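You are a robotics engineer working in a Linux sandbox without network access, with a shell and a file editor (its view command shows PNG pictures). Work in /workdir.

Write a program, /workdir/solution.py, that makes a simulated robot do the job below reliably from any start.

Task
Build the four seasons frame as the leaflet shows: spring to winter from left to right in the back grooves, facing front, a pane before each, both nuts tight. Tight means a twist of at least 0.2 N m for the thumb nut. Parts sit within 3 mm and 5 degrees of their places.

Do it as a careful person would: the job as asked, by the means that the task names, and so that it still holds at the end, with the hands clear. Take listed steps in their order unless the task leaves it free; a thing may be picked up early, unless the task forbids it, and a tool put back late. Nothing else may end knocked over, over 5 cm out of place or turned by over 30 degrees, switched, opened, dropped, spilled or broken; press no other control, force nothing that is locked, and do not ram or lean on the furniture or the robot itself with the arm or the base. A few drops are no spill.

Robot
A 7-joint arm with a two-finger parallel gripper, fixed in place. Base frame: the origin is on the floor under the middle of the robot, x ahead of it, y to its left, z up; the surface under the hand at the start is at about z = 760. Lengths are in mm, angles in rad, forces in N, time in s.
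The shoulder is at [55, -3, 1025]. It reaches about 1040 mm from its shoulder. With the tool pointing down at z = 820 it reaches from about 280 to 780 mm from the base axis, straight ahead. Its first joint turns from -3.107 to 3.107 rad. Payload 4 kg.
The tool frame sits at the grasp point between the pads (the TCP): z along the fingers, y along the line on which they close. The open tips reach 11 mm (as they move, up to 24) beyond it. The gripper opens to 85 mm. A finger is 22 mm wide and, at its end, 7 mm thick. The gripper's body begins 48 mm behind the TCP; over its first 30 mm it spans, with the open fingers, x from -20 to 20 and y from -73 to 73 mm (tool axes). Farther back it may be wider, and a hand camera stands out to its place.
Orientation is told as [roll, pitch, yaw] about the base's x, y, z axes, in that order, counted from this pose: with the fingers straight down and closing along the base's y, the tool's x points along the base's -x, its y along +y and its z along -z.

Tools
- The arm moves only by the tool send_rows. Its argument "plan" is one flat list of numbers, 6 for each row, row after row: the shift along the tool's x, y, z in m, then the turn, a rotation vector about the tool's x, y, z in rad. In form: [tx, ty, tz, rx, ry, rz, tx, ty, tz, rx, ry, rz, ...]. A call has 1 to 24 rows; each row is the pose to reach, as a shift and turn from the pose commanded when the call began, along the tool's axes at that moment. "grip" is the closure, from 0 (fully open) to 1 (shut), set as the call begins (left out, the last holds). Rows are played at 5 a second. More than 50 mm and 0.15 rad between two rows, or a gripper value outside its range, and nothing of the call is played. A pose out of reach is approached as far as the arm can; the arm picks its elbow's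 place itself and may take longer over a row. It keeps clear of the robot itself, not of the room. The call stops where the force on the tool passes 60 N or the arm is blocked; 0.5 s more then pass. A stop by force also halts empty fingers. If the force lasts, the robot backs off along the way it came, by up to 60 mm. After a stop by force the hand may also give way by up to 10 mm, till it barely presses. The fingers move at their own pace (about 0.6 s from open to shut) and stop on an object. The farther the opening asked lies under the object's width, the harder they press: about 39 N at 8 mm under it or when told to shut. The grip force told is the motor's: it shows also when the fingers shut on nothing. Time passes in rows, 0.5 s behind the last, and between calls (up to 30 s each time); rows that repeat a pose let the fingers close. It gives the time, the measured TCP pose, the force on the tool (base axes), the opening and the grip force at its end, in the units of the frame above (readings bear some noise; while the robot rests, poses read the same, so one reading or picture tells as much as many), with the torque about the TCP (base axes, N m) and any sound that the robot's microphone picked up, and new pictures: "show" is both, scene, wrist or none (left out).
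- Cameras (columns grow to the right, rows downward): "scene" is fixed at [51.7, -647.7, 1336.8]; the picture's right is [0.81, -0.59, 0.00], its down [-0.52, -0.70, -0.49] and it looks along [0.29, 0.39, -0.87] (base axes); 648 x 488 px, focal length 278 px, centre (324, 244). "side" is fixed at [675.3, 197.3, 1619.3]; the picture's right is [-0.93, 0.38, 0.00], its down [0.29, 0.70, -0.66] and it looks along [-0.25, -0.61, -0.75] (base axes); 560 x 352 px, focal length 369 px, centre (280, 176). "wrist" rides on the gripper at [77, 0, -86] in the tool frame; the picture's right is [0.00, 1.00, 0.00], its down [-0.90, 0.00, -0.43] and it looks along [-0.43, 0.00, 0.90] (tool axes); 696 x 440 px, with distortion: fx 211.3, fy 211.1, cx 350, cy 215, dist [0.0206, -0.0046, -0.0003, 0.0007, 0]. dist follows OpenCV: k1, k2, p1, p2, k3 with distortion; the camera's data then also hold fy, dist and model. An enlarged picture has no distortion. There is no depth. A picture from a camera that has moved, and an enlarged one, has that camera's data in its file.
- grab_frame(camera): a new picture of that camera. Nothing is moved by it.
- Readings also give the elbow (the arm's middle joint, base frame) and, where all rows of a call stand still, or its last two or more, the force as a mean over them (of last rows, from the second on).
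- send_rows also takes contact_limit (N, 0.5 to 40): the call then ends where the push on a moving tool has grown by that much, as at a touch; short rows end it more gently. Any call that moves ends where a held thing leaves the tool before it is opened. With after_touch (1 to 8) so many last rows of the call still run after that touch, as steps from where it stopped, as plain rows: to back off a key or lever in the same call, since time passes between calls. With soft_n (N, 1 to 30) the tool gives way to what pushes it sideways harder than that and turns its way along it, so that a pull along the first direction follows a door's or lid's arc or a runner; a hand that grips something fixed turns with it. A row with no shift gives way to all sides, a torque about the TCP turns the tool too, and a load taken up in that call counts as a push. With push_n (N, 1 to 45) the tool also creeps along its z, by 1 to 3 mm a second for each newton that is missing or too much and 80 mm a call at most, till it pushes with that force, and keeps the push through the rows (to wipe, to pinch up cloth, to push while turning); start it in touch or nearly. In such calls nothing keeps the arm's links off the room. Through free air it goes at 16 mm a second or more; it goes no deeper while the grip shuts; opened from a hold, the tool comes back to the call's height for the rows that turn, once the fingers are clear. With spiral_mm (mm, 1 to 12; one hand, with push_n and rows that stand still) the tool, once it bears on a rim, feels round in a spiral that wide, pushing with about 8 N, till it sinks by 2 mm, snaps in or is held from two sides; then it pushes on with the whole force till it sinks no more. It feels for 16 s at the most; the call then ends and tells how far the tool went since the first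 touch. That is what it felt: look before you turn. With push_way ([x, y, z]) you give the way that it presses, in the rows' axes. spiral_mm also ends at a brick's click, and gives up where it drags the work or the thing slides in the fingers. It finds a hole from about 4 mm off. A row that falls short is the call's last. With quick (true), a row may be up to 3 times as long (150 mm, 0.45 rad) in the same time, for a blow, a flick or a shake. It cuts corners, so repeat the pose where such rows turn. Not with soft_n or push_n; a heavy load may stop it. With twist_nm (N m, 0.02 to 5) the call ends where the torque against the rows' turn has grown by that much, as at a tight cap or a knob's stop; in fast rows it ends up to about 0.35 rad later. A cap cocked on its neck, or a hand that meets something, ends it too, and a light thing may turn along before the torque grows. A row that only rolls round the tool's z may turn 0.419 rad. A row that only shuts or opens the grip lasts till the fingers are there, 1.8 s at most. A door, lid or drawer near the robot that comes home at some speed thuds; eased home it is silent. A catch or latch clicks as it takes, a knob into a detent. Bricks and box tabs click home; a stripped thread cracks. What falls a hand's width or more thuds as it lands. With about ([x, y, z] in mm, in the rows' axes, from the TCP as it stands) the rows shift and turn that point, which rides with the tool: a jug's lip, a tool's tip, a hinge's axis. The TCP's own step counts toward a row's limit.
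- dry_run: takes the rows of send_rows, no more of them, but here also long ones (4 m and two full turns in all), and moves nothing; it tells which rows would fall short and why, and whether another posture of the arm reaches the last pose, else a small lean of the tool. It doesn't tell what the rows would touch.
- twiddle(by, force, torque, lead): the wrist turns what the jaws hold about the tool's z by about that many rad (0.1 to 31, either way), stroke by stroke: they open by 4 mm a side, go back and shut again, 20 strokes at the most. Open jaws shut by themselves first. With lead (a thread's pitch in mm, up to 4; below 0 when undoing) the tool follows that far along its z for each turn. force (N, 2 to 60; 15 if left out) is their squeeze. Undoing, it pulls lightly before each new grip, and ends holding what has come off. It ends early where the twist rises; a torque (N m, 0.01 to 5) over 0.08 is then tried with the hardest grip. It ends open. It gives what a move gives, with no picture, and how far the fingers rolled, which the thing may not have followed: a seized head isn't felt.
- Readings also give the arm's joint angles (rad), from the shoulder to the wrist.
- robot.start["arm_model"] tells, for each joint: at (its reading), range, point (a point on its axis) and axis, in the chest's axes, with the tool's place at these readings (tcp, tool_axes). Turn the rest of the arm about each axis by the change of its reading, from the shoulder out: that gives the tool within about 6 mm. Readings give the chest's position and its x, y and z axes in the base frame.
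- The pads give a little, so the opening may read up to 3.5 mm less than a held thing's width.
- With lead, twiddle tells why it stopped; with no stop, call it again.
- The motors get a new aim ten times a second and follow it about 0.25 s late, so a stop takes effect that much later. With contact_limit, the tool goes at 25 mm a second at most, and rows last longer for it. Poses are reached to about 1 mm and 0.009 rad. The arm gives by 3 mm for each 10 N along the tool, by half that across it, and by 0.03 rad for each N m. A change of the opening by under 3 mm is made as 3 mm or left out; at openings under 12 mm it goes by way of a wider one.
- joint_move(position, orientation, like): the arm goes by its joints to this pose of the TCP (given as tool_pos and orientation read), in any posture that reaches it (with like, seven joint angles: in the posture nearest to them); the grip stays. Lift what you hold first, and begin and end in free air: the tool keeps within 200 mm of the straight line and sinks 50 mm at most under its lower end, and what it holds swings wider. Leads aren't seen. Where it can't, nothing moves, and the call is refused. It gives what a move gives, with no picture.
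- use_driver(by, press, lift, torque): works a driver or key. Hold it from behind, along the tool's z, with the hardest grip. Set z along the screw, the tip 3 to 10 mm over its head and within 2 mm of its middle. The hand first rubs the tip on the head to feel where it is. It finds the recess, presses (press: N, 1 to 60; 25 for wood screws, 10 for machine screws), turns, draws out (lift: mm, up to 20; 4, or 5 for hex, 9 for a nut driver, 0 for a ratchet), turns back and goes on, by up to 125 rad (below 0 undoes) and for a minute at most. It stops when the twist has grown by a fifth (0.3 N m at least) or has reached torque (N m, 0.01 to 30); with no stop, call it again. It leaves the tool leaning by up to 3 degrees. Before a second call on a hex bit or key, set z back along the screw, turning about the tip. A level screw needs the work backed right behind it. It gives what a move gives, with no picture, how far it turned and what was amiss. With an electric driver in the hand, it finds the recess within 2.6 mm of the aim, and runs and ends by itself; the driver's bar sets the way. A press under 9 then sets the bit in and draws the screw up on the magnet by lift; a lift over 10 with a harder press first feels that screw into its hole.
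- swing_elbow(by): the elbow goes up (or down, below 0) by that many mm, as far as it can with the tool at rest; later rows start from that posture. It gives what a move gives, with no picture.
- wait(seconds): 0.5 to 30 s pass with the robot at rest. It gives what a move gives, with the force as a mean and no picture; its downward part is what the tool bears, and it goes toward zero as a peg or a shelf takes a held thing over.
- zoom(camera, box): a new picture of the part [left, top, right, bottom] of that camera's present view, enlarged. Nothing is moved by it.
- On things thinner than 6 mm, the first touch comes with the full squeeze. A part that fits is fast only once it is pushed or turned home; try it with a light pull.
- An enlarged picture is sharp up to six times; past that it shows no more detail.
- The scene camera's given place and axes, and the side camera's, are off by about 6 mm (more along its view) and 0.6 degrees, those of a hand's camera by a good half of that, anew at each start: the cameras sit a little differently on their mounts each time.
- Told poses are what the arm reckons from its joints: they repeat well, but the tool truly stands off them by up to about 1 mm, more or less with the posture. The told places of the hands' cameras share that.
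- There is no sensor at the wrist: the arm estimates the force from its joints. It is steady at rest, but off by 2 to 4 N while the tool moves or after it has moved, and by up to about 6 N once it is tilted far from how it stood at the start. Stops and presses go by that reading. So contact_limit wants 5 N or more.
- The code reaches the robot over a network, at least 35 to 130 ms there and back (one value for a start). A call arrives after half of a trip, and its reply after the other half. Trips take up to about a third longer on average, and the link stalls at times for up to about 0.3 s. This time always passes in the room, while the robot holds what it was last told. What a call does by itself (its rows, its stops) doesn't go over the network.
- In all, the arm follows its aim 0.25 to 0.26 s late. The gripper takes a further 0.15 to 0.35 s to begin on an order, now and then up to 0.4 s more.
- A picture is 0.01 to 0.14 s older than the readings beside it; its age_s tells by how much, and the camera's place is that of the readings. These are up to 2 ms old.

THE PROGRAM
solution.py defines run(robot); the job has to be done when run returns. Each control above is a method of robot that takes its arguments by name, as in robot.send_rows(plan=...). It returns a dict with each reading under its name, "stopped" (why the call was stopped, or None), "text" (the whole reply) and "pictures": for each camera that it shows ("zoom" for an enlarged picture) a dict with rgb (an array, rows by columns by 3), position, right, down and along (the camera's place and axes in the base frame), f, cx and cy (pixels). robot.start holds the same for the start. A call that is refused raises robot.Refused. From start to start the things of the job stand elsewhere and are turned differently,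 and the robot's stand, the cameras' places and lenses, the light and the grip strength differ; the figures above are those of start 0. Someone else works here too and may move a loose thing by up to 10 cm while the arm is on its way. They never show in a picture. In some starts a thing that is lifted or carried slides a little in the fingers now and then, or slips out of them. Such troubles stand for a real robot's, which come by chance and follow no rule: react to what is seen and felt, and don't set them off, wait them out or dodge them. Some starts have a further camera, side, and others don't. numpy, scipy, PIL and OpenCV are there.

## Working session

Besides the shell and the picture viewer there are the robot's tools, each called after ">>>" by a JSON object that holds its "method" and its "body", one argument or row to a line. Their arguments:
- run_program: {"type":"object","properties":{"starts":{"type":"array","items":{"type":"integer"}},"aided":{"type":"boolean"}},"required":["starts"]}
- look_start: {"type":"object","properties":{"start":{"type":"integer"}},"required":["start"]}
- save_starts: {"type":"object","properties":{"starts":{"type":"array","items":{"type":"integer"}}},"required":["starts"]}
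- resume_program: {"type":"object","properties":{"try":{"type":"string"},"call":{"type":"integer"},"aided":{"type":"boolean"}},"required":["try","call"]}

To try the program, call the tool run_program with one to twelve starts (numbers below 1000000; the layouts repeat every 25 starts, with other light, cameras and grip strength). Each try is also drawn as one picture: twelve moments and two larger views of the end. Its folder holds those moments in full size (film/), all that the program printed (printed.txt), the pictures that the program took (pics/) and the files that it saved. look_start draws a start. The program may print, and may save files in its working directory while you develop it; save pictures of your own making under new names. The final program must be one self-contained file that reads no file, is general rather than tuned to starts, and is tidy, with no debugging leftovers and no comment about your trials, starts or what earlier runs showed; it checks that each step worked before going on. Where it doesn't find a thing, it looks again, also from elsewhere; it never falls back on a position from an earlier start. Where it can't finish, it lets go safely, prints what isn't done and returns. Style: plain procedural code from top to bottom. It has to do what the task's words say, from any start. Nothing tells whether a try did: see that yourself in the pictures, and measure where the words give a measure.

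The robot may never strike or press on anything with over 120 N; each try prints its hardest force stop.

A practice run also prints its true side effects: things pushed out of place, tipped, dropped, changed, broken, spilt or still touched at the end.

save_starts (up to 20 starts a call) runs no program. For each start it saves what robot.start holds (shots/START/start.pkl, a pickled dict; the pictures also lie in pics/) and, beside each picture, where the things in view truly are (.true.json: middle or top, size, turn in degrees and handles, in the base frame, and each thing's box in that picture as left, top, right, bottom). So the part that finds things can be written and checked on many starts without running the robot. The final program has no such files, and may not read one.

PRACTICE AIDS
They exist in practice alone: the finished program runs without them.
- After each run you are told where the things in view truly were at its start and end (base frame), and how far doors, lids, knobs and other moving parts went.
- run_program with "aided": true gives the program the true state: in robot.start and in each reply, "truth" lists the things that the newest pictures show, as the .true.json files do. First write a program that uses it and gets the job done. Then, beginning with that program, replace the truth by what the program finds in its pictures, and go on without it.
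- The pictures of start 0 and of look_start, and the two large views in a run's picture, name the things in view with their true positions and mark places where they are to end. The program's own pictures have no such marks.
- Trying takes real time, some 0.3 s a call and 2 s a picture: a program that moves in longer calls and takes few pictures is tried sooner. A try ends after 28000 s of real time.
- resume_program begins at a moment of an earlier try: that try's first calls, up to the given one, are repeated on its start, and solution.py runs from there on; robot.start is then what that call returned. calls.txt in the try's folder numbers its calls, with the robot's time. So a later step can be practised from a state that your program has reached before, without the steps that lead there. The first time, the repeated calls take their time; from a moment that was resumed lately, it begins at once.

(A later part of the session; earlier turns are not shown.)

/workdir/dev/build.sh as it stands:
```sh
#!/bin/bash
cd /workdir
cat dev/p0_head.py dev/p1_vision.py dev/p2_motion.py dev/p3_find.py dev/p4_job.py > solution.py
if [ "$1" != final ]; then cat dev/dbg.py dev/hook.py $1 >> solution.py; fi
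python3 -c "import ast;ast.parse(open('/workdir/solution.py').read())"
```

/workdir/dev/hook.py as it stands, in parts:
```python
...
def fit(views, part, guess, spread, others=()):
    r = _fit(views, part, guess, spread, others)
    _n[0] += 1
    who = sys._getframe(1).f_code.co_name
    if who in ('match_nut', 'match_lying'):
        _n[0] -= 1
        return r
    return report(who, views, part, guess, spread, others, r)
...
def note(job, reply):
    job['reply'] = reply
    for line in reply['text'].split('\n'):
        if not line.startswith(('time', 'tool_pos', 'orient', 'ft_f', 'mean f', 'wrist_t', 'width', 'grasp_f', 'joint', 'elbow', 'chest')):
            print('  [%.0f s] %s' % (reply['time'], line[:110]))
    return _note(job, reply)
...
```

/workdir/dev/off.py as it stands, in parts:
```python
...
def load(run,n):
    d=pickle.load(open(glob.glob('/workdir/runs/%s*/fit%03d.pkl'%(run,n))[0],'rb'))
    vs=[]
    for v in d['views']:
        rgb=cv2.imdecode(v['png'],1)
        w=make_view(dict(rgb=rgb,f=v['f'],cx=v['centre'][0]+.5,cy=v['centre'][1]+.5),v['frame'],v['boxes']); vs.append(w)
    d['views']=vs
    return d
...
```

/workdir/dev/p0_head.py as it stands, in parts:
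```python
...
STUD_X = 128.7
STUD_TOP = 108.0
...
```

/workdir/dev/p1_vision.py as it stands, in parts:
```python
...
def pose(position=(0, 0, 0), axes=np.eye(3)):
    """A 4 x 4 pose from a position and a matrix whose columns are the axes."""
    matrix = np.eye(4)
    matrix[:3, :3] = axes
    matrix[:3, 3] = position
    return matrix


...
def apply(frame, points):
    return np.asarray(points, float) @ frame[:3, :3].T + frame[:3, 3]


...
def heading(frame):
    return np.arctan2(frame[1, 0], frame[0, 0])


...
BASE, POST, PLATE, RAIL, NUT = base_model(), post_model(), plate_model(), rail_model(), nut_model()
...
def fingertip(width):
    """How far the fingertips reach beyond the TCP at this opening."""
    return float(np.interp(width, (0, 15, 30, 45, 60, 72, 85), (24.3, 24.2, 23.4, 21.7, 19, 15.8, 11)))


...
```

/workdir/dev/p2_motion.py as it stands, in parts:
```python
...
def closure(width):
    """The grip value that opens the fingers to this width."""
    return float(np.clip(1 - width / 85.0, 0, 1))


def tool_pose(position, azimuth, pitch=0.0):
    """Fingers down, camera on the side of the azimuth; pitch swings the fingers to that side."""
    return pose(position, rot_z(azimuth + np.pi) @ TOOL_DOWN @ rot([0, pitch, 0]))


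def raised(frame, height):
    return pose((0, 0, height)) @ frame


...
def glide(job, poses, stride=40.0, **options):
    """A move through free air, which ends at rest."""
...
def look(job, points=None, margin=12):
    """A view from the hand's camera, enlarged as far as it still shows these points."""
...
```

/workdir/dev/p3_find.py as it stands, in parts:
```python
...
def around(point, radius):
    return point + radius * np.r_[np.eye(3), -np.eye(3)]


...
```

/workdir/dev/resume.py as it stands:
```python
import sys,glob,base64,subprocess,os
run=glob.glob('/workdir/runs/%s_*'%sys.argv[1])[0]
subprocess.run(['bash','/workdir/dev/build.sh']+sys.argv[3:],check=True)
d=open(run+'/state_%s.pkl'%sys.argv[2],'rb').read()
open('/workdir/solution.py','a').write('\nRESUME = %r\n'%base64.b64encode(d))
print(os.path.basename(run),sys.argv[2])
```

View /workdir/runs/014_start2/film.png

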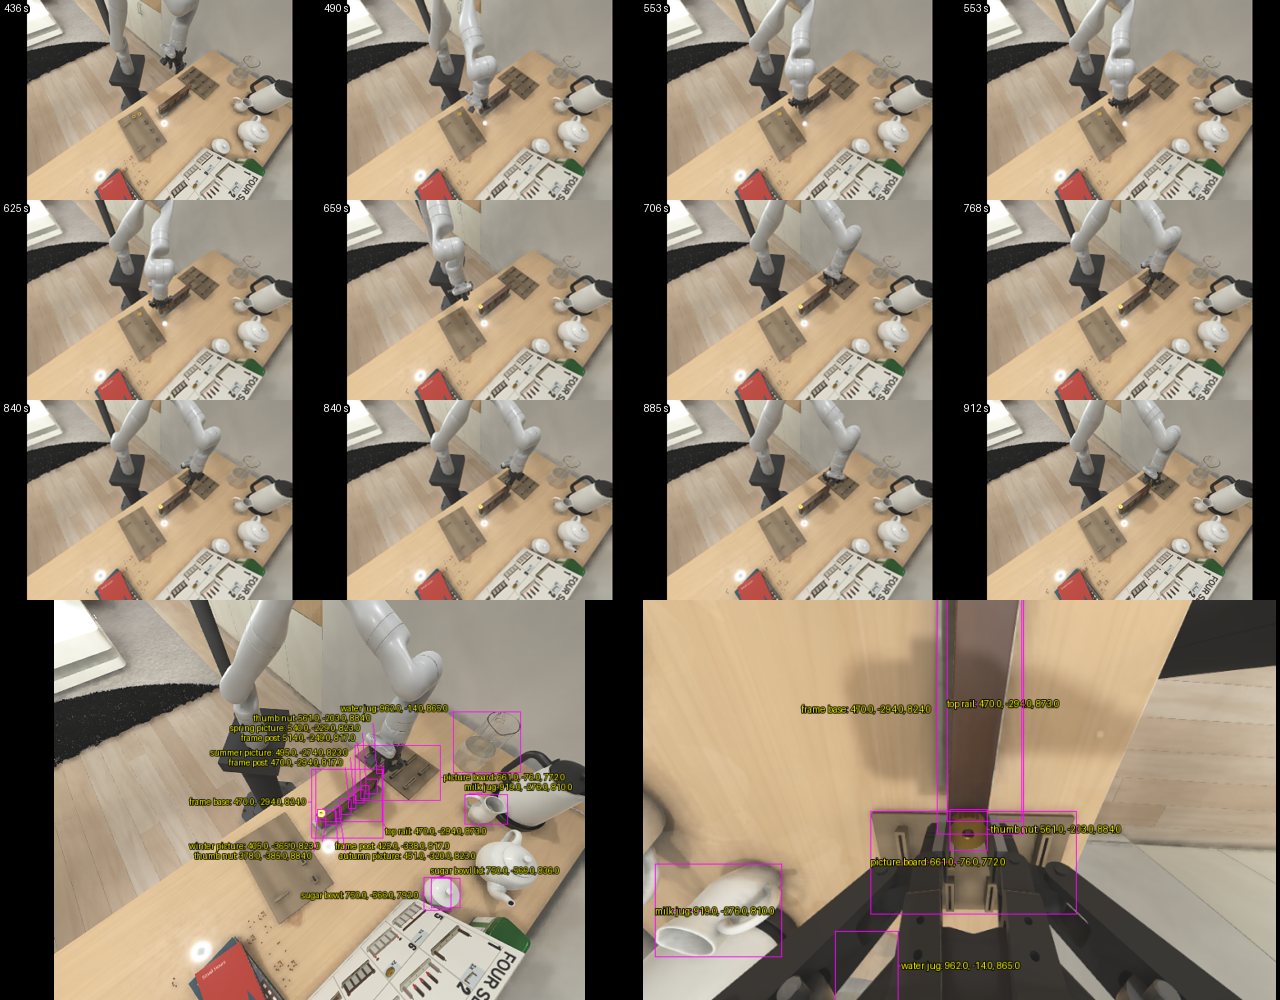

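```bash
cd /workdir && cat > dev/x4.py <<'EOF'
def experiment(job):
    robot = job['robot']
    stud = job['base'] @ pose((-STUD_X, 0, STUD_TOP))
    view = look(job, around(stud[:3, 3], 30))
    nut = fit([view], NUT, raised(stud, 3), (1.5, 1.5, .2, .002, .002, 0))['frame']
    grasp = tool_pose(apply(nut, (0, 0, fingertip(25) - 8.5)), heading(job['tool']))
    glide(job, [raised(grasp, 20), grasp], 10, grip=closure(38))
    def state(tag):
        r = note(job, robot.send_rows(plan=[0.] * 12, show='wrist'))
        t = min((t for t in r['truth'] if t['name'] == 'thumb nut'), key=lambda t: np.linalg.norm(np.array(t['centre']) - stud[:3, 3]))
        b = [t['yaw'] for t in r['truth'] if t['name'] == 'frame base']
        print(tag, 'tool yaw %.1f' % np.degrees(heading(job['tool'])), job['tool'][:3, 3], 'torque', r['wrist_torque'], 'F', r['ft_force'], 'nut', t['yaw'], t['centre'], b, r['width'], r['grasp_force'])
    state(0)
    for t in (0.2, 0.3, 0.3, 0.4, 0.5, 0.6, 0.8, 1.0, 1.4):
        r = note(job, robot.twiddle(by=1.5, lead=1.0, torque=t))
        print(r['wrist_torque'], r['stopped'], {k: v for k, v in r.items() if k in ('fingers rolled', 'strokes', 'sound')})
        state(t)
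    print(r.keys())
EOF
python3 dev/resume.py 013 365 dev/x4.py
```

```text
013_start2 365
```

>>> {"method": "resume_program", "body": {
  "try": "013_start2",
  "call": 365,
  "aided": true
}}

```text
start 2: the program ran to its end; ended at 1003 s after 21 calls; force stops 0; side effects: none; picture: runs/015_start2/film.png
truly, at the start (base frame, mm): frame post middle [286.0, -457.0, 821.0], turned -139.0 degrees; frame post middle [330.0, -509.0, 821.0], turned -139.0 degrees; frame post middle [374.0, -561.0, 821.0], turned -139.0 degrees; spring picture middle [653.0, -133.0, 811.0], turned -132.0 degrees; clear pane middle [620.0, 27.0, 811.0], turned -132.0 degrees; summer picture middle [555.0, -45.0, 811.0], turned -132.0 degrees; clear pane middle [669.0, -18.0, 811.0], turned -132.0 degrees; autumn picture middle [702.0, -178.0, 811.0], turned -132.0 degrees; clear pane middle [718.0, -62.0, 811.0], turned -132.0 degrees; winter picture middle [604.0, -89.0, 811.0], turned -132.0 degrees; clear pane middle [766.0, -107.0, 811.0], turned -132.0 degrees; top rail middle [222.0, -552.0, 781.0], turned -49.0 degrees; thumb nut middle [235.0, -406.0, 774.0], turned -17.0 degrees; thumb nut middle [199.0, -429.0, 774.0], turned -139.0 degrees; frame post board middle [263.0, -516.0, 772.0], turned -139.0 degrees; frame base middle [470.0, -293.0, 824.0], turned -135.0 degrees
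truly, at the end (base frame, mm): frame post middle [425.0, -338.0, 817.0], turned -134.0 degrees; frame post middle [470.0, -294.0, 817.0], turned -135.0 degrees; frame post middle [514.0, -249.0, 817.0], turned -134.0 degrees; spring picture middle [540.0, -229.0, 823.0], turned -135.0 degrees; summer picture middle [495.0, -274.0, 823.0], turned -135.0 degrees; clear pane middle [443.0, -313.0, 823.0], turned -135.0 degrees; autumn picture middle [451.0, -320.0, 823.0], turned -135.0 degrees; clear pane middle [488.0, -269.0, 823.0], turned -135.0 degrees; winter picture middle [405.0, -365.0, 823.0], turned -135.0 degrees; clear pane middle [533.0, -223.0, 823.0], turned -135.0 degrees; top rail middle [470.0, -294.0, 873.0], turned -135.0 degrees; thumb nut middle [561.0, -203.0, 884.0], turned -120.0 degrees; thumb nut middle [379.0, -385.0, 884.0], turned 136.0 degrees; frame base middle [470.0, -294.0, 824.0], turned -135.0 degrees; picture board middle [661.0, -76.0, 772.0], turned -132.0 degrees; milk jug middle [919.0, -276.0, 810.0], turned 145.0 degrees
, -0.1] F [0.0, -1.6, -0.9] nut -107.0 [560.0, -203.0, 884.0] [-135.0] 38.4 0.1
  [907 s] fingers rolled: 0.279
  [907 s] strokes: 2
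  [907 s] stopped: the twist at the wrist rose to the torque asked for
[0.39, -0.2, 0.1] the twist at the wrist rose to the torque asked for {'fingers rolled': 0.279, 'strokes': 2}
0.3 tool yaw -108.1 [ 560.6 -202.1  906.4] torque [0.39, -0.22, 0.11] F [-0.1, -2.6, 1.2] nut -109.0 [560.0, -203.0, 884.0] [-135.0] 38.4 0.1
  [920 s] fingers rolled: 0.017
  [920 s] strokes: 2
  [920 s] stopped: the twist at the wrist rose to the torque asked for
[0.15, -0.26, -0.02] the twist at the wrist rose to the torque asked for {'fingers rolled': 0.017, 'strokes': 2}
0.4 tool yaw -115.2 [ 560.4 -202.6  906.4] torque [0.2, -0.25, -0.01] F [0.1, -0.7, -0.2] nut -115.0 [560.0, -203.0, 884.0] [-135.0] 37.5 0.0
  [932 s] fingers rolled: 0.035
  [932 s] strokes: 2
  [932 s] stopped: the twist at the wrist rose to the torque asked for
[0.04, -0.16, 0.11] the twist at the wrist rose to the torque asked for {'fingers rolled': 0.035, 'strokes': 2}
0.5 tool yaw -121.2 [ 560.4 -202.6  906.4] torque [0.05, -0.16, 0.06] F [0.6, -0.9, -0.4] nut -117.0 [560.0, -203.0, 884.0] [-135.0] 36.7 0.0
  [942 s] fingers rolled: 1.501
  [942 s] strokes: 2
[0.07, -0.33, -0.06] None {'fingers rolled': 1.501, 'strokes': 2}
0.6 tool yaw 153.1 [ 560.4 -202.2  906.4] torque [0.06, -0.36, -0.07] F [-0.6, -0.5, -0.7] nut -118.0 [561.0, -203.0, 884.0] [-135.0] 37.2 0.2
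  [964 s] fingers rolled: 1.501
  [964 s] strokes: 2
[0.09, -0.18, 0.16] None {'fingers rolled': 1.501, 'strokes': 2}
0.8 tool yaw -172.3 [ 560.7 -202.2  906.1] torque [0.08, -0.18, 0.17] F [-0.6, -0.9, -1.0] nut -119.0 [561.0, -202.0, 884.0] [-135.0] 38.4 0.0
  [981 s] fingers rolled: 1.501
  [981 s] strokes: 2
[0.19, -0.02, -0.05] None {'fingers rolled': 1.501, 'strokes': 2}
1.0 tool yaw 162.1 [ 560.7 -202.4  906.2] torque [0.2, -0.02, -0.06] F [0.3, -1.7, -1.7] nut -119.0 [561.0, -202.0, 884.0] [-135.0] 38.9 0.0
  [1002 s] fingers rolled: 1.501
  [1002 s] strokes: 2
[0.21, -0.35, -0.06] None {'fingers rolled': 1.501, 'strokes': 2}
1.4 tool yaw -162.8 [ 561.6 -201.9  906.7] torque [0.18, -0.36, -0.08] F [-1.1, -1.2, -0.9] nut -120.0 [561.0, -203.0, 884.0] [-135.0] 37.5 0.1
dict_keys(['stopped', 'text', 'time', 'tool_pos', 'orientation', 'ft_force', 'mean force', 'wrist_torque', 'width', 'grasp_force', 'joint angles', 'elbow', 'chest position', 'chest axes', 'fingers rolled', 'strokes', 'truth', 'pictures'])
```

```bash
cd /workdir
ls shots | tr '\n' ' '; ls shots/0 shots/0/pics; python3 - <<'EOF'
import json,glob,numpy as np
for s in range(25):
    T={}
    for f in glob.glob(f'/workdir/shots/{s}/pics/*.true.json'):
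        d=json.load(open(f)); d=d['things'] if isinstance(d,dict) else d
        for t in d: T[(t['name'],tuple(t.get('centre',t.get('top',()))))]=t
    b=[t for t in T.values() if t['name']=='frame post board']
    if not b: print(s,'no board'); continue
    b=b[0]; a=np.radians(b['yaw']); R=np.array([[np.cos(a),-np.sin(a)],[np.sin(a),np.cos(a)]])
    out=[]
    for t in T.values():
        if t['name']=='thumb nut':
            out.append((((np.array(t['centre'][:2])-b['centre'][:2])@R).round().tolist(), t['centre'][2], t.get('tilt'), round(float(np.hypot(*t['centre'][:2])))))
    print(s,b['centre'],b['yaw'],out)
EOF
```

```text
0 1 10 11 12 13 14 15 16 17 18 19 2 20 21 22 23 24 25 26 27 28 29 3 30 31 32 33 34 35 36 37 38 39 4 5 6 7 8 9 shots/0:
pics
start.pkl

shots/0/pics:
000_scene.json
000_scene.png
000_scene.true.json
000_side.json
000_side.png
000_side.true.json
000_wrist.json
000_wrist.png
000_wrist.true.json
0 [252.0, -656.0, 772.0] -126.0 [([-105.0, -99.0], 771.0, 49, 564), ([-33.0, -84.0], 774.0, 0, 614)]
1 [145.0, -690.0, 772.0] -129.0 [([-70.0, -108.0], 774.0, 0, 578), ([-7.0, -107.0], 774.0, 0, 621)]
2 [263.0, -516.0, 772.0] -139.0 [([-51.0, -101.0], 774.0, 0, 469), ([-9.0, -108.0], 774.0, 0, 473)]
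3 [302.0, -618.0, 772.0] -123.0 [([-69.0, -109.0], 774.0, 0, 559), ([-7.0, -108.0], 774.0, 0, 593)]
4 [165.0, -667.0, 772.0] -132.0 [([-86.0, -95.0], 774.0, 0, 560), ([-7.0, -109.0], 774.0, 0, 596)]
5 no board
6 no board
7 no board
8 [178.0, -603.0, 772.0] -139.0 [([-69.0, -108.0], 774.0, 0, 502), ([-7.0, -108.0], 774.0, 0, 529)]
9 [169.0, -585.0, 772.0] -125.0 [([-71.0, -108.0], 774.0, 0, 480), ([-8.0, -108.0], 774.0, 0, 523)]
10 no board
11 no board
12 [233.0, -689.0, 772.0] -139.0 [([-118.0, -110.0], 766.0, 0, 585), ([-37.0, -78.0], 774.0, 0, 641)]
13 [246.0, -701.0, 772.0] -127.0 [([-70.0, -108.0], 774.0, 0, 614), ([-28.0, -100.0], 774.0, 0, 645)]
14 no board
15 no board
16 no board
17 no board
18 [95.0, -655.0, 772.0] -133.0 [([-90.0, -121.0], 774.0, 0, 512), ([-8.0, -109.0], 774.0, 0, 575)]
19 no board
20 [315.0, -522.0, 772.0] -131.0 [([-58.0, -111.0], 774.0, 0, 486), ([-9.0, -107.0], 774.0, 0, 506)]
21 [173.0, -680.0, 772.0] -132.0 [([-69.0, -108.0], 774.0, 0, 573), ([6.0, -121.0], 774.0, 0, 609)]
22 [318.0, -531.0, 772.0] -132.0 [([-69.0, -109.0], 774.0, 0, 496), ([-7.0, -109.0], 774.0, 0, 514)]
23 [265.0, -508.0, 772.0] -137.0 [([-81.0, -125.0], 774.0, 0, 433), ([-27.0, -111.0], 774.0, 0, 459)]
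24 [315.0, -585.0, 772.0] -137.0 [([-55.0, -94.0], 774.0, 0, 560), ([-8.0, -108.0], 774.0, 0, 559)]
```

```bash
cd /workdir && cat dev/off.py dev/dbg.py dev/mont.py; ls runs/012_start0 | head -50; cat runs/012_start0/printed.txt | cut -c1-200 | head -60
```

```text
import sys,pickle,glob,time
sys.path.insert(0,'/workdir/dev')
src=''.join(open('/workdir/dev/'+f).read() for f in ('p0_head.py','p1_vision.py','p2_motion.py','p3_find.py','p4_job.py','dbg.py'))
exec(src)
from mont import mont
np.set_printoptions(suppress=True,linewidth=200)
def debug(*a): print('  #',*a)
def load(run,n):
    d=pickle.load(open(glob.glob('/workdir/runs/%s*/fit%03d.pkl'%(run,n))[0],'rb'))
    vs=[]
    for v in d['views']:
        rgb=cv2.imdecode(v['png'],1)
        w=make_view(dict(rgb=rgb,f=v['f'],cx=v['centre'][0]+.5,cy=v['centre'][1]+.5),v['frame'],v['boxes']); vs.append(w)
    d['views']=vs
    return d
def load_pic(path):
    import json
    j=json.load(open(path[:-4]+'.json')); j['rgb']=cv2.imread(path)[...,::-1].copy()
    return make_view(j,picture_frame(j))
def draw(view, part, res, i=0, guess=None):
    im=view['rgb'].copy()
    if 'pieces' not in res: return im
    p=res['pieces']; m=p['view']==i
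    uv=project(view,apply(res['frame'],p['points'][m])); n=p['normal'][m]; s=res['support'][m]/p['weight'][m]
    for u,nn,ss in zip(uv,n,s):
        t=np.array([nn[1],-nn[0]])*4
        cv2.line(im,tuple(np.rint((u-t)*16).astype(int)),tuple(np.rint((u+t)*16).astype(int)),(0,255,0) if ss>.3 else (255,0,0),1,cv2.LINE_AA,4)
    return im
def told(pic):
    A=np.array([pic['right'],pic['down'],pic['along']],float).T
    return pose(pic['position'],Rotation.from_matrix(A).as_matrix())
def edge_resid(views,part,res):
    p=res['pieces']; out={}
    for k in range(len(p['edge'])):
        if res['support'][k]<.15: continue
        v=views[p['view'][k]]
        r=(res['matches'][k]-project(v,apply(res['frame'],p['points'][k])))@p['normal'][k]
        out.setdefault(p['edge'][k],[]).append((r,p['jacobian'][k,:3]))
    for e,l in sorted(out.items()):
        J=np.array([x[1] for x in l]); r=np.array([x[0] for x in l])
        d=np.linalg.solve(J.T@J+np.eye(3)*.5,J.T@r)
        print(part['edges'][e].round(1).tolist(),len(l),d.round(2))
import sys,glob
from PIL import Image
def mont(fs,out='/tmp/a.png',cols=3,scale=1):
    ims=[Image.open(f) if isinstance(f,str) else Image.fromarray(f) for f in fs]
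    if scale!=1: ims=[i.resize((int(i.width*scale),int(i.height*scale)),Image.LANCZOS) for i in ims]
    W=max(i.width for i in ims);H=max(i.height for i in ims)
    rows=(len(ims)+cols-1)//cols
    o=Image.new('RGB',(W*min(cols,len(ims)),H*rows))
    for i,im in enumerate(ims): o.paste(im,((i%cols)*W,(i//cols)*H))
    o.save(out)
if __name__=='__main__':
    run=glob.glob('/workdir/runs/%s_*'%sys.argv[1])[0]
    idx=[]
    for a in sys.argv[2].split(','):
        if '-' in a: l,h=a.split('-'); idx+=list(range(int(l),int(h)+1))
        else: idx.append(int(a))
    fs=[f for i in idx for f in sorted(glob.glob(run+'/pics/%03d_*.png'%i))]
    mont(fs,sys.argv[3] if len(sys.argv)>3 else '/tmp/a.png',int(sys.argv[4]) if len(sys.argv)>4 else 3,float(sys.argv[5]) if len(sys.argv)>5 else 1)
calls.txt
film
film.png
fit001.pkl
fit001_0.jpg
fit002.pkl
fit002_0.jpg
fit003.pkl
fit003_0.jpg
fit004.pkl
fit004_0.jpg
fit005.pkl
fit005_0.jpg
fit006.pkl
fit006_0.jpg
fit007.pkl
fit007_0.jpg
fit008.pkl
fit008_0.jpg
fit008_1.jpg
fit009.pkl
fit009_0.jpg
fit009_1.jpg
fit010.pkl
fit010_0.jpg
fit010_1.jpg
fit011.pkl
fit011_0.jpg
fit011_1.jpg
fit012.pkl
fit012_0.jpg
fit012_1.jpg
pics
printed.txt
solution.py
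  fit001 find_assembly q=0.16 n=233 [ 249.5 -648.9  767.9] yaw 53.8 lean 0.4 d [-3.4 -1.5 -0.1  0.1  0.4 -0.2]
  fit002 find_assembly q=0.62 n=221 [ 248.2 -651.1  767.3] yaw -126.1 lean 0.2 d [ 5.9  1.8 -0.7 -0.2  0.1 -0.1]
  # spots [([202.0, -580.0], 0.89), ([234.0, -505.0], 0.74), ([457.0, -487.0], 0.34), ([391.0, -517.0], 0.25), ([595.0, -371.0], 0.24)]
  fit003 match_nut 0.1s q=0.75 n=48 [ 203.1 -576.2  786.7] yaw 0.0 lean 0.6 d [ 0.9  3.5 13.7  0.6  0.2 -0. ]
  fit004 match_nut 1.6s q=0.51 n=49 [ 237.3 -505.   777. ] yaw -7.8 lean 49.2 d [  3.6  -0.3   4.  -39.   30.1   3.2]
  fit005 match_nut 1.8s q=0.63 n=31 [ 454.7 -487.5  773.4] yaw -14.8 lean 54.0 d [ -2.5  -0.8   0.4 -38.   38.4  -0.2]
  fit006 match_nut 2.0s q=0.62 n=41 [ 384.9 -508.7  774.1] yaw 27.3 lean 89.9 d [ -6.3   8.    1.1 -73.5 -52.3 -12.6]
  fit007 match_nut 1.8s q=0.54 n=43 [ 588.5 -364.5  773.1] yaw 61.3 lean 107.1 d [ -6.7   6.7   0.1 -75.8 -75.7  -0.1]
  fit008 match_nut 3.1s q=0.49 n=95 [ 202.8 -576.6  782.9] yaw -1.0 lean 8.4 d [-0.2 -0.5  2.8  8.3  0.4 -1.1]
NUT (array([ 202.8, -575.7,  776.5]), 8)
  fit009 match_nut 3.5s q=0.44 n=97 [ 236.9 -504.7  775.9] yaw -9.0 lean 48.8 d [  2.5   4.3   3.1 -38.9  29.5   1.7]
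NUT (array([ 234. , -508.7,  771.6]), 49)
  fit010 match_nut 4.3s q=0.55 n=80 [ 455.3 -494.2  774.8] yaw 53.0 lean 98.3 d [ 4.4 -3.   5.2 69.6 69.4 -0.1]
NUT (array([ 450.8, -489.6,  775.7]), 98)
  fit011 match_nut 3.9s q=0.26 n=93 [ 393.5 -520.5  775.2] yaw 59.8 lean 90.8 d [ 5.6 -6.1  1.2 55.4 72.2 10. ]
NUT None
  fit012 match_nut 3.3s q=0.41 n=78 [ 584.  -362.   772.6] yaw 36.9 lean 81.0 d [ -8.9   6.9  -2.4 -56.8 -57.8   0.6]
NUT (array([ 588.6, -366.5,  771.6]), 81)
```

```bash
cd /workdir && cat runs/011_start2/printed.txt | cut -c1-170 | sed -n 1,200p | grep -v -E "^\s+\[" | head -150
```

```text
  fit001 find_assembly q=0.70 n=141 [ 464.9 -295.7  777.4] yaw 44.9 lean 0.3 d [ 3.7 -1.7 -2.6  0.1  0.3  0.9]
  fit002 find_assembly q=0.70 n=141 [ 464.9 -295.7  777.4] yaw -135.1 lean 0.3 d [-3.7  1.7 -2.6 -0.1 -0.3  0.9]
  fit003 find_assembly q=0.15 n=194 [ 257.  -518.8  766.1] yaw 40.6 lean 0.2 d [-4.4 -1.7 -1.9 -0.  -0.2  0.6]
  fit004 find_assembly q=0.49 n=179 [ 257.6 -518.8  766.3] yaw -139.4 lean 0.2 d [ 3.9  2.  -1.7 -0.  -0.2  0.6]
  fit005 find_assembly q=0.51 n=278 [654.6 -77.8 764. ] yaw 47.7 lean 0.5 d [ 6.4 -0.8 -4.  -0.   0.5 -0.3]
  fit006 find_assembly q=0.56 n=277 [656.1 -79.  763.9] yaw -132.3 lean 0.5 d [-6.5  2.8 -4.1 -0.  -0.5 -0.3]
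  fit007 calibrate q=0.70 n=152 [ 465.5 -294.1  779.2] yaw -134.9 lean 0.3 d [-1.5 -0.7  1.8  0.  -0.3  0.2]
  fit008 calibrate q=0.64 n=81 [ 470.6 -297.6  779.1] yaw -134.9 lean 0.3 d [-2.7  5.3  1.7  0.2 -0.2  0.2]
  fit009 calibrate q=0.66 n=164 [ 466.  -293.8  780. ] yaw -134.8 lean 0.2 d [-2.1 -0.6  2.6  0.1 -0.2  0.3]
  fit010 calibrate q=0.72 n=82 [ 469.  -288.4  779.3] yaw -134.9 lean 0.4 d [-8.  -2.3  1.9 -0.4  0.1  0.1]
  fit011 calibrate q=0.65 n=87 [ 473.1 -288.9  779.2] yaw -134.9 lean 0.3 d [-10.6   1.    1.8  -0.2   0.2   0.2]
  fit012 calibrate q=0.70 n=88 [ 468.1 -287.7  778.4] yaw -135.0 lean 0.5 d [-8.  -3.5  1.  -0.5  0.   0. ]
  fit013 calibrate q=0.69 n=90 [ 469.6 -288.   779.9] yaw -134.8 lean 0.4 d [-8.8 -2.2  2.5 -0.4  0.   0.3]
  # calib [-1.8427 -2.1105 -1.4269 -0.0005 -0.0082 -0.0017] [ 470.33762149 -292.70651642  779.6810208 ] -135.0266555705718
== checkpoint call 20 t 31.6 ssssssssssss
  fit014 sight_stored q=0.61 n=113 [ 263.6 -515.3  767. ] yaw -139.5 lean 0.1 d [-6.7  1.2  0.7 -0.1 -0.  -0.1]
  fit015 sight_stored q=0.65 n=65 [ 374.4 -560.3  768.9] yaw -139.5 lean 0.0 d [-0.1  0.2  0.1  0.1  0.1  0. ]
  gripped t=40 [  -0.2   -0.4   92.6 -179.9   -0.    -0.2] F [-0.2   0.14  0.27] w 24.1
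  # touch 0.76 [-2.   0.6  5. ]
  fit016 measure_held q=0.65 n=176 [ 0.   0.  91.9] yaw 0.1 lean 179.4 d [ 0.2 -0.  -0.1  0.2  0.4 -0.1]
  # truth ('frame post', array([-0. ,  0.1,  0.5]), -135.0, 0)
  fit017 sight_base q=0.76 n=38 [ 469.8 -293.   779.5] yaw -135.0 lean 0.0 d [ 0.6 -0.2 -0.1  0.  -0.  -0. ]
  aligned t=56 [ 1.6 -6.2  2.4  5.1 11.9  0.3] F [-1.6  1.   0.3] w 24.1
  dipped t=57 [ 1.8 -7.  -1.8  5.1 11.9  0.3] F [-2.4  0.5  2. ] w 24.1
  slid t=58 [ 3.2 -8.  -2.1  5.8 12.5  0.3] F [ 3.8  1.  -0.2] w 24.1
  upright t=60 [ 4.6 -8.8 -5.7 -0.2 -0.3 -0. ] F [-2.7 -1.5  1.2] w 24.1
  home t=63 [  0.1  -0.1 -14.   -0.2  -0.    0. ] F [-5.3  0.1 11.8] w 24.1
  fit018 check_seated q=0.77 n=73 [ 514.3 -247.2  765.2] yaw -135.1 lean 0.0 d [ 0.1 -1.1 -0.5 -0.   0.  -0. ]
  # seated [ 0.112 -1.08  -0.487 -0.     0.    -0.001] ('frame post', array([ 0.9, -0.8,  0.3]), -135.0, 0)
== checkpoint call 44 t 65.3 bsssssssssss
  fit019 sight_stored q=0.60 n=111 [ 263.3 -515.5  767.1] yaw -139.4 lean 0.1 d [ 0.3 -0.1  0.1 -0.1 -0.   0.1]
  fit020 sight_stored q=0.62 n=63 [ 329.9 -508.6  769.1] yaw -139.4 lean 0.0 d [-0.1  0.1  0.1  0.1  0.1 -0. ]
  gripped t=74 [   0.5    0.6   92.3 -179.8   -0.1    0.1] F [-2.4  -1.01  1.24] w 24.1
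  # touch 0.68 [-3.2 -0.3  5. ]
  fit021 measure_held q=0.53 n=172 [ 0.2  0.5 91.7] yaw -0.0 lean 179.8 d [-0.3 -0.5 -0.1 -0.1  0.2  0. ]
  # truth ('frame post', array([-0.3,  0.2,  0.7]), -135.0, 0)
  fit022 sight_base q=0.75 n=40 [ 469.3 -292.6  779.5] yaw -134.9 lean 0.0 d [ 0.6 -0.8 -0.2  0.   0.   0.1]
  aligned t=89 [ 1.9 -6.6  2.7  5.3 11.8 -0.2] F [-0.4 -0.2  0.6] w 24.1
  dipped t=90 [ 2.  -6.  -1.4  5.3 11.8 -0.2] F [-2.7 -0.5  2.8] w 24.1
  slid t=92 [ 3.3 -8.  -2.5  5.9 12.4 -0.2] F [3.1 0.  0.3] w 24.1
  upright t=94 [ 4.3 -8.3 -5.4 -0.1 -0.5 -0. ] F [-3.5 -1.   0.9] w 24.1
  home t=96 [  0.3  -0.1 -13.7  -0.1  -0.3  -0.1] F [-4.8  0.8 11.4] w 24.1
  fit023 check_seated q=0.72 n=73 [ 469.5 -292.4  765.3] yaw -135.0 lean 0.1 d [ 0.3 -0.8 -0.4 -0.   0.1 -0. ]
  # seated [ 0.347 -0.848 -0.416 -0.     0.001 -0.   ] ('frame post', array([ 1.2, -0.7,  0.3]), -135.0, 0)
== checkpoint call 68 t 98.4 bbssssssssss
  fit024 sight_stored q=0.65 n=75 [ 263.3 -515.5  766.9] yaw -139.4 lean 0.1 d [-0.   0.1 -0.2 -0.  -0.1 -0. ]
  fit025 sight_stored q=0.67 n=63 [ 285.7 -456.9  769. ] yaw -139.5 lean 0.0 d [-0.1  0.   0.1  0.   0.1 -0. ]
  gripped t=107 [ -0.4   0.   91.8 179.9  -0.1   0.4] F [-1.81 -1.    1.81] w 24.1
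  # touch 0.82 [-2.1 -1.1  4.5]
  fit026 measure_held q=0.64 n=172 [-0.7 -0.  91.1] yaw 0.0 lean 179.3 d [-0.3  0.  -0.1  0.2  0.4 -0. ]
  # truth ('frame post', array([ 0.2, -0. ,  0.2]), -135.0, 0)
  fit027 sight_base q=0.75 n=54 [ 469.7 -292.8  779.5] yaw -134.9 lean 0.0 d [ 0.5 -0.4 -0.2 -0.   0.   0.1]
  aligned t=122 [ 1.8 -6.5  3.4  4.8 11.9  0.2] F [-1.4 -1.1  1.2] w 24.1
  dipped t=123 [ 1.7 -6.  -1.3  4.8 12.   0.2] F [-1.6  0.1  3.5] w 24.1
  slid t=125 [ 3.4 -7.5 -2.6  5.5 12.4  0. ] F [ 4.  -0.8 -0.1] w 24.1
  upright t=127 [ 4.8 -7.9 -5.5 -0.1 -0.5 -0. ] F [-3.5 -2.2  1.5] w 24.1
  home t=129 [  1.    0.3 -13.8  -0.1  -0.3   0.1] F [-4.8  2.  10.3] w 24.1
  fit028 check_seated q=0.76 n=73 [ 424.9 -337.5  765.4] yaw -135.0 lean 0.0 d [ 0.4 -0.4 -0.3  0.   0.  -0. ]
  # seated [ 0.388 -0.414 -0.321  0.     0.    -0.   ] ('frame post', array([ 0.7, -0. ,  0.3]), -135.0, 0)
== checkpoint call 93 t 131.6 bbbsssssssss
  fit029 read_seasons q=0.59 n=300 [661.2 -75.5 767.2] yaw -132.2 lean 0.0 d [-6.   1.5  3.3 -0.  -0.   0. ]
  # season gaps [[0.67, 0.01, 0.82, 0.53], [0.44, 0.55, 1.09, 0.01], [0.01, 0.67, 0.82, 0.43], [0.84, 0.84, 0.01, 1.1]]
== checkpoint call 96 t 135.3 bbbsssssssss
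  fit030 sight_stored q=0.55 n=207 [661.3 -75.4 767.3] yaw -132.3 lean 0.1 d [-0.2 -0.1  0.1 -0.1 -0.  -0. ]
  fit031 sight_stored q=0.71 n=31 [ 652.7 -132.4  767.2] yaw -132.4 lean 0.1 d [-0.   0.  -0.1  0.   0.  -0.2]
  gripped t=143 [   0.2   -0.3   96.2 -180.    -0.3    0. ] F [-2.1  -0.27  0.99] w 2.8
  # touch 1.02 [-2.1  0.   5. ]
  fit032 measure_held q=0.44 n=78 [ 0.2  0.1 95.2] yaw 0.4 lean 179.9 d [ 0.  -0.1 -0.   0.   0.2 -0.4]
  # truth ('spring picture', array([ 0.4,  0.6, -0.3]), -135.0, 0)
  fit033 sight_base q=0.71 n=79 [ 469.2 -292.3  779.5] yaw -135.0 lean 0.0 d [ 0.5 -1.1 -0.2  0.  -0.  -0. ]
  aligned t=157 [-26.9  -0.3   3.4  -0.2  -7.8  -0.2] F [-0.7 -1.5  0.3] w 2.8
  dipped t=158 [-27.4  -0.5  -4.4  -0.2  -7.8  -0.2] F [-1.8 -1.2  0. ] w 2.8
  slid t=159 [-28.   -0.2  -3.7  -0.1  -8.7  -0. ] F [-3.9 -3.1  0.7] w 2.8
  upright t=161 [-28.1  -0.7  -7.2  -0.2  -0.3   0.3] F [-2.7 -0.2  0.8] w 2.8
  home t=165 [-0.1  0.3  0.5  0.1  0.1  0.2] F [-1.4 -0.6  7.6] w 2.8
  fit034 check_seated q=0.85 n=15 [ 540.5 -228.9  777.7] yaw -134.7 lean 0.2 d [ 0.4 -0.4 -2.   0.2  0.   0.3]
  # seated [ 0.379 -0.375 -1.978  0.003  0.     0.005] ('spring picture', array([ 0.8, -0.6,  0.3]), -135.0, 0)
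== checkpoint call 120 t 168.6 bbbssbssssss
  fit035 sight_stored q=0.52 n=172 [660.9 -75.5 767.4] yaw -132.2 lean 0.1 d [ 0.4 -0.2  0.1  0.  -0.   0.1]
  fit036 sight_stored q=0.68 n=31 [554.7 -43.8 767.2] yaw -132.4 lean 0.0 d [-0.1  0.  -0.1 -0.   0.  -0.2]
  gripped t=176 [  -0.2   -0.1   96.3 -179.9   -0.     0.1] F [-1.79 -0.81  0.84] w 2.8
  # touch 0.94 [-2.6  0.3  4.8]
  fit037 measure_held q=0.37 n=79 [-0.2  0.1 95.3] yaw 0.6 lean 179.8 d [ 0.  -0.1  0.   0.1  0.2 -0.6]
  # truth ('summer picture', array([-0.1,  0.2, -1. ]), -135.0, 0)
  fit038 sight_base q=0.68 n=77 [ 469.3 -292.4  779.6] yaw -135.0 lean 0.1 d [ 0.5 -1.  -0.1  0.1  0.   0. ]
  aligned t=192 [-27.7  -0.2   3.    0.   -7.8   0. ] F [-1.5 -1.6  0.9] w 2.8
  dipped t=194 [-27.   -0.1  -4.2   0.   -7.8   0. ] F [-1.6 -0.7  0.1] w 2.8
  slid t=195 [-29.5  -0.2  -4.    0.2  -8.2   0. ] F [-2.9 -2.3  1.1] w 2.8
  upright t=197 [-28.9   0.1  -6.6   0.1   0.2   0.1] F [ 0.2 -0.1  1.9] w 2.8
  home t=201 [0.1 0.6 0.6 0.1 0.2 0.1] F [-0.7  0.1  8.9] w 2.8
  fit039 check_seated q=0.85 n=14 [ 495.9 -273.5  778. ] yaw -134.7 lean 0.3 d [ 0.  -0.3 -1.7  0.2 -0.2  0.3]
  # seated [ 0.008 -0.343 -1.709  0.003 -0.003  0.006] ('summer picture', array([ 1. , -0.6,  0.3]), -134.0, 0)
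== checkpoint call 146 t 204.1 bbbbsbssssss
  fit040 sight_stored q=0.57 n=124 [661.1 -75.  767.4] yaw -132.3 lean 0.1 d [-0.5 -0.3 -0.  -0.1 -0.  -0.1]
  fit041 sight_stored q=0.69 n=31 [ 701.3 -176.4  767.1] yaw -132.5 lean 0.1 d [-0.1  0.1 -0.1  0.   0.  -0.1]
  gripped t=212 [   0.3    0.3   96.4 -179.9    0.5    0.2] F [-1.16 -0.57  0.05] w 2.8
  # touch 0.68 [-2.   0.   4.2]
  fit042 measure_held q=0.41 n=88 [ 0.4  0.4 95.7] yaw 0.3 lean 179.8 d [ 0.2 -0.4 -0.  -0.1 -0.  -0.3]
  # truth ('autumn picture', array([0.2, 0.6, 0.1]), -135.0, 0)
  fit043 sight_base q=0.57 n=79 [ 469.5 -292.4  779.6] yaw -134.9 lean 0.0 d [ 0.4 -0.8 -0.1 -0.   0.   0.1]
  aligned t=226 [26.7  0.   2.8  0.2  8.2 -0. ] F [-0.8  0.9  1.2] w 2.8
  dipped t=228 [26.7  0.  -4.3  0.1  8.2 -0. ] F [-1.6  0.4  1.1] w 2.8
  slid t=229 [30.2  0.9 -4.2  0.2  8.2 -0. ] F [-1.5  0.1  1. ] w 2.8
  upright t=231 [28.3 -0.1 -7.3 -0.1  0.  -0. ] F [-2.2  0.2  0.3] w 2.8
  home t=235 [ 0.   0.9  0.2  0.1 -0.  -0. ] F [-1.8  1.1  7.5] w 2.8
  fit044 check_seated q=0.81 n=32 [ 451.1 -318.9  779. ] yaw -134.8 lean 0.0 d [ 0.4  0.1 -0.6  0.  -0.   0.3]
  # seated [ 0.359  0.131 -0.631  0.    -0.     0.005] ('autumn picture', array([0.6, 0.1, 0.3]), -135.0, 0)
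== checkpoint call 170 t 237.9 bbbbsbbsssss
  fit045 sight_stored q=0.54 n=185 [660.9 -75.2 767.4] yaw -132.3 lean 0.1 d [ 0.3 -0.   0.   0.1 -0.1  0. ]
  fit046 sight_stored q=0.71 n=31 [603.4 -87.7 767.3] yaw -132.5 lean 0.0 d [-0.  -0.  -0.1 -0.1  0.  -0.2]
  gripped t=245 [ -0.2   0.7  96.1 179.8   0.4  -0.1] F [-1.53 -0.6   1.01] w 2.8
  # touch 0.9 [-2.1 -0.4  5. ]
  fit047 measure_held q=0.42 n=75 [-0.4  0.5 95.2] yaw 0.5 lean 179.8 d [-0.2 -0.5 -0.  -0.1  0.1 -0.5]
  # truth ('winter picture', array([0.6, 0.3, 0.2]), -135.0, 0)
  fit048 sight_base q=0.68 n=85 [ 469.5 -292.7  779.5] yaw -135.1 lean 0.0 d [ 0.6 -0.6 -0.2 -0.   0.  -0. ]
  aligned t=260 [26.8  0.5  3.2  0.2  8.2  0.1] F [-2.1 -1.   0.7] w 2.8
  dipped t=261 [26.4  0.2 -4.5  0.2  8.3  0.1] F [-2.5 -0.1 -0.1] w 2.8
  slid t=263 [28.1  0.2 -3.9  0.3  8.8  0.2] F [0.4 1.4 1.5] w 2.8
  upright t=264 [28.8 -0.4 -7.5 -0.1 -0.   0.2] F [-1.2 -0.1  0.3] w 2.8
  home t=268 [0.  0.5 0.5 0.  0.1 0.1] F [-2.4  1.5  6.5] w 2.8
  fit049 check_seated q=0.85 n=14 [ 406.  -363.6  779. ] yaw -134.6 lean 0.1 d [ 0.6 -0.1 -0.7  0.1  0.1  0.4]
  # seated [ 0.578 -0.113 -0.712  0.001  0.001  0.007] ('winter picture', array([0.8, 0.2, 0.3]), -134.0, 0)
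== checkpoint call 194 t 271.6 bbbbbbbsssss
  fit050 sight_stored q=0.56 n=129 [660.7 -75.3 767.1] yaw -132.5 lean 0.0 d [ 0.3 -0.1 -0.3  0.   0.  -0.2]
  fit051 sight_stored q=0.75 n=31 [619.4  27.7 767. ] yaw -132.5 lean 0.1 d [-0.1  0.  -0.1  0.   0.  -0. ]
  gripped t=280 [  -0.     0.    95.7 -179.8   -0.3   -0. ] F [-0.5   0.25  0.01] w 2.8
  # touch 0.71 [-1.4  0.9  4.3]
  fit052 measure_held q=0.42 n=82 [-0.3  0.3 95. ] yaw 0.3 lean 179.8 d [-0.3 -0.3  0.  -0.   0.2 -0.3]
  # truth ('clear pane', array([ 0.2, -0.3, -0.2]), -135.0, 0)
  fit053 sight_base q=0.64 n=115 [ 469.4 -292.6  779.5] yaw -135.0 lean 0.0 d [ 0.6 -0.7 -0.2 -0.   0.   0. ]
  aligned t=297 [27.6 -0.1  3.7 -0.2  8.   0.2] F [-1.7  0.   0.1] w 2.8
  dipped t=298 [27.7 -0.3 -3.5 -0.2  8.   0.2] F [-1.  -0.5  1.2] w 2.8
  slid t=299 [28.1  0.1 -3.2 -0.2  8.7  0.3] F [1.1 2.4 1.1] w 2.8
  upright t=301 [28.8  0.4 -6.5 -0.2  0.2  0. ] F [-1.7  0.3  1.3] w 2.8
  home t=304 [ 0.6  0.1 16.  -0.3  0.1  0.1] F [-2.3  0.   1.6] w 2.8
  fit054 check_seated q=0.81 n=13 [ 399.5 -356.3  778.5] yaw -134.8 lean 0.2 d [ 0.  -0.3 -1.2  0.1 -0.1  0.2]
  # seated [ 0.003 -0.277 -1.224  0.002 -0.002  0.003] ('clear pane', array([ 1.5, -0.8,  0.3]), -135.0, 0)
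== checkpoint call 220 t 307.4 bbbbbbbbssss
  fit055 sight_stored q=0.58 n=157 [660.5 -75.  767.1] yaw -132.5 lean 0.0 d [-0.1 -0.3 -0.1  0.  -0.   0. ]
  fit056 sight_stored q=0.74 n=31 [668.  -16.6 766.9] yaw -132.5 lean 0.1 d [-0.1  0.1 -0.1  0.   0.  -0.1]
  gripped t=316 [  -0.2   -0.2   96.6 -180.    -0.     0. ] F [-0.22 -0.64  1.  ] w 2.8
  # touch 1.25 [-2.4 -0.3  3.9]
  fit057 measure_held q=0.38 n=76 [ 0.1  0.1 95.3] yaw 0.0 lean 179.8 d [ 0.3 -0.1  0.   0.   0.2 -0. ]
  # truth ('clear pane', array([-0.1, -0.2,  0.2]), -135.0, 0)
  fit058 sight_base q=0.52 n=144 [ 469.1 -292.8  779.7] yaw -135.0 lean 0.0 d [ 0.9 -0.8  0.1 -0.   0.  -0. ]
  aligned t=331 [27.2  0.   2.8 -0.   7.9 -0.1] F [-1.   0.5 -1.7] w 2.8
  dipped t=332 [27.2 -0.2 -4.4 -0.1  7.9 -0.1] F [-1.5 -0.4  1.3] w 2.8
  slid t=334 [29.6 -0.5 -4.  -0.1  8.3 -0.1] F [ 0.   1.  -0.5] w 2.8
  upright t=335 [27.9  0.4 -7.3  0.3  0.  -0.1] F [-1.6 -1.5  1.6] w 2.8
  home t=338 [ 0.3  0.1 16.   0.1  0.1 -0.1] F [-1.7 -0.4  1.5] w 2.8
```

```bash
cd /workdir && grep -v -E "^(time|tool_pos|orient|ft_f|mean f|wrist_t|width|grasp_f|joint|elbow|chest)" runs/013_start2/printed.txt | cut -c1-190 | head -70; ls runs/013_start2 | head -60 | tr '\n' ' '
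```

```text
  # spots [([199.0, -427.0], 1.12), ([233.0, -406.0], 0.61), ([448.0, -346.0], 0.42), ([98.0, -548.0], 0.19), ([389.0, -376.0], 0.15)]
  fit075 match_nut 0.1s True q=0.60 n=49 [ 200.2 -428.8  784.6] yaw 0.0 lean 0.1 d [ 1.3 -1.9 11.6  0.   0.1  0. ]
  fit076 match_nut 0.1s True q=0.59 n=97 [ 199.4 -428.4  780.8] yaw 0.0 lean 0.1 d [-0.7  0.4  2.7  0.1  0.   0. ]
  gripped t=450 [   0.1   -0.1   13.4 -179.7    0.2    0.2] F [-1.6  -0.64  1.69] w 24.4
  fit077 experiment q=0.62 n=79 [ 0.6  0.3 12.9] yaw -0.1 lean 179.7 d [ 0.5 -0.3  0.5  0.   0.3 -0. ]
  fit078 experiment q=0.55 n=56 [ 469.5 -292.5  779.6] yaw -135.0 lean 0.1 d [ 0.4 -0.7 -0.1 -0.  -0.1  0. ]
  aligned t=455 [-0.4 -0.  16.1 -0.1  0.2 -0.1] F [-0.3 -0.7 -1.2] w 24.4
  [457 s] stopped in row 7: the force on the tool changed by as much as was asked; the commanded pose now lies on the ro
  touched t=458 [ 0.2  0.4  9.6 -0.1  0.2 -0.1] F [-2.  -0.7  3.7] w 24.4
[([235.0, -406.0, 774.0], -18.0, 0), ([378.0, -384.0, 890.0], 152.0, 0), ([469.0, -293.0, 824.0], -135.0, 0)]
  [490 s] fingers rolled: 6.004
  [490 s] strokes: 4
fingers rolled: 6.004
strokes: 4
  twiddled t=490 [ 1.5  0.6  8.5 -0.5 -0.  16.5] F [-1.38 -1.88  0.1 ] w 37.2
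[([235.0, -406.0, 774.0], -18.0, 0), ([378.0, -384.0, 889.0], 169.0, 0), ([469.0, -293.0, 824.0], -135.0, 0)]
  [553 s] fingers rolled: 15.01
  [553 s] strokes: 6
fingers rolled: 15.01
strokes: 6
  twiddled t=553 [   0.4   -0.4    5.    -0.5   -0.4 -123.9] F [-0.43 -0.6  -0.98] w 37.2
[([235.0, -406.0, 774.0], -18.0, 0), ([378.0, -384.0, 887.0], 29.0, 0), ([469.0, -293.0, 824.0], -135.0, 0)]
  [625 s] fingers rolled: 15.533
  [625 s] strokes: 6
fingers rolled: 15.533
strokes: 6
  twiddled t=625 [   0.     0.2    1.7   -0.2    0.6 -114.7] F [-1.22 -1.36 -0.65] w 36.1
[([235.0, -406.0, 774.0], -18.0, 0), ([379.0, -385.0, 885.0], -142.0, 0), ([470.0, -293.0, 824.0], -135.0, 0)]
  [649 s] fingers rolled: 1.239
  [649 s] strokes: 3
  [649 s] stopped: the twist at the wrist rose to the torque asked for
fingers rolled: 1.239
strokes: 3
stopped: the twist at the wrist rose to the torque asked for
  twiddled t=649 [  0.6   0.4   1.5   0.3   1.  -17.3] F [-0.73 -1.18 -0.03] w 36.1
[([235.0, -406.0, 774.0], -18.0, 0), ([379.0, -385.0, 884.0], 135.0, 0), ([470.0, -294.0, 824.0], -135.0, 0)]
== checkpoint call 336 t 650.0 bbbbbbbbbbbb
  # spots [([233.0, -406.0], 0.6), ([450.0, -344.0], 0.28), ([99.0, -548.0], 0.19), ([389.0, -377.0], 0.15)]
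  fit079 match_nut 0.1s True q=0.64 n=48 [ 235.7 -405.9  783.8] yaw 0.0 lean 0.1 d [ 2.8  0.  10.8  0.1 -0.   0. ]
  fit080 match_nut 0.2s True q=0.62 n=97 [ 235.4 -405.6  780.7] yaw 0.0 lean 0.1 d [-0.3  0.3  3.4  0.1  0.   0. ]
  gripped t=664 [   0.3    0.2   12.9 -179.9   -0.1   -0.2] F [-0.31 -1.47  0.86] w 24.9
  fit081 experiment q=0.61 n=79 [ 0.4  0.4 12.3] yaw 0.1 lean 179.9 d [ 0.1 -0.2  0.6 -0.2  0.  -0. ]
  fit082 experiment q=0.52 n=34 [ 469.5 -293.   779.5] yaw -135.0 lean 0.1 d [ 0.7 -0.4 -0.2 -0.1 -0.   0. ]
  aligned t=670 [-0.1  0.4 16.6  0.  -0.2  0. ] F [ 0.2 -0.6  0.1] w 24.9
  [672 s] stopped in row 7: the force on the tool changed by as much as was asked; the commanded pose now lies on the ro
  [674 s] stopped in row 5: the force on the tool changed by as much as was asked; the commanded pose now lies on the ro
  touched t=675 [ 0.3 -0.4  9.5 -0.1 -0.   0.1] F [-2.3 -1.2  3.7] w 24.9
[([561.0, -202.0, 890.0], -96.0, 0), ([379.0, -385.0, 884.0], 135.0, 0), ([470.0, -293.0, 824.0], -135.0, 0)]
  [706 s] fingers rolled: 6.004
  [706 s] strokes: 3
fingers rolled: 6.004
strokes: 3
  twiddled t=706 [ 0.5  0.   8.  -0.2  0.2 16.1] F [-0.57 -1.03  0.39] w 37.2
[([561.0, -202.0, 889.0], -81.0, 0), ([379.0, -385.0, 884.0], 135.0, 0), ([470.0, -294.0, 824.0], -135.0, 0)]
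  [768 s] fingers rolled: 14.312
  [768 s] strokes: 6
fingers rolled: 14.312
strokes: 6
  twiddled t=768 [ -0.2  -0.7   5.8  -0.4   0.7 -83.9] F [-0.85 -1.12 -0.2 ] w 36.1
[([561.0, -203.0, 887.0], 178.0, 0), ([379.0, -385.0, 884.0], 135.0, 0), ([470.0, -294.0, 824.0], -135.0, 0)]
  [840 s] fingers rolled: 15.708
  [840 s] strokes: 6
fingers rolled: 15.708
strokes: 6
  twiddled t=840 [ -0.2  -0.2   2.8   0.5   0.8 -84.2] F [-0.86 -0.13 -1.17] w 37.2
[([561.0, -203.0, 885.0], -3.0, 0), ([379.0, -385.0, 884.0], 135.0, 0), ([470.0, -294.0, 824.0], -135.0, 0)]
  [865 s] fingers rolled: 1.658
  [865 s] strokes: 3
  [865 s] stopped: the twist at the wrist rose to the torque asked for
fingers rolled: 1.658
calls.txt film film.png fit075.pkl fit075_0.jpg fit076.pkl fit076_0.jpg fit076_1.jpg fit077.pkl fit077_0.jpg fit078.pkl fit078_0.jpg fit079.pkl fit079_0.jpg fit080.pkl fit080_0.jpg fit080_1.jpg fit081.pkl fit081_0.jpg fit082.pkl fit082_0.jpg pics printed.txt solution.py state_336.pkl state_365.pkl 
```

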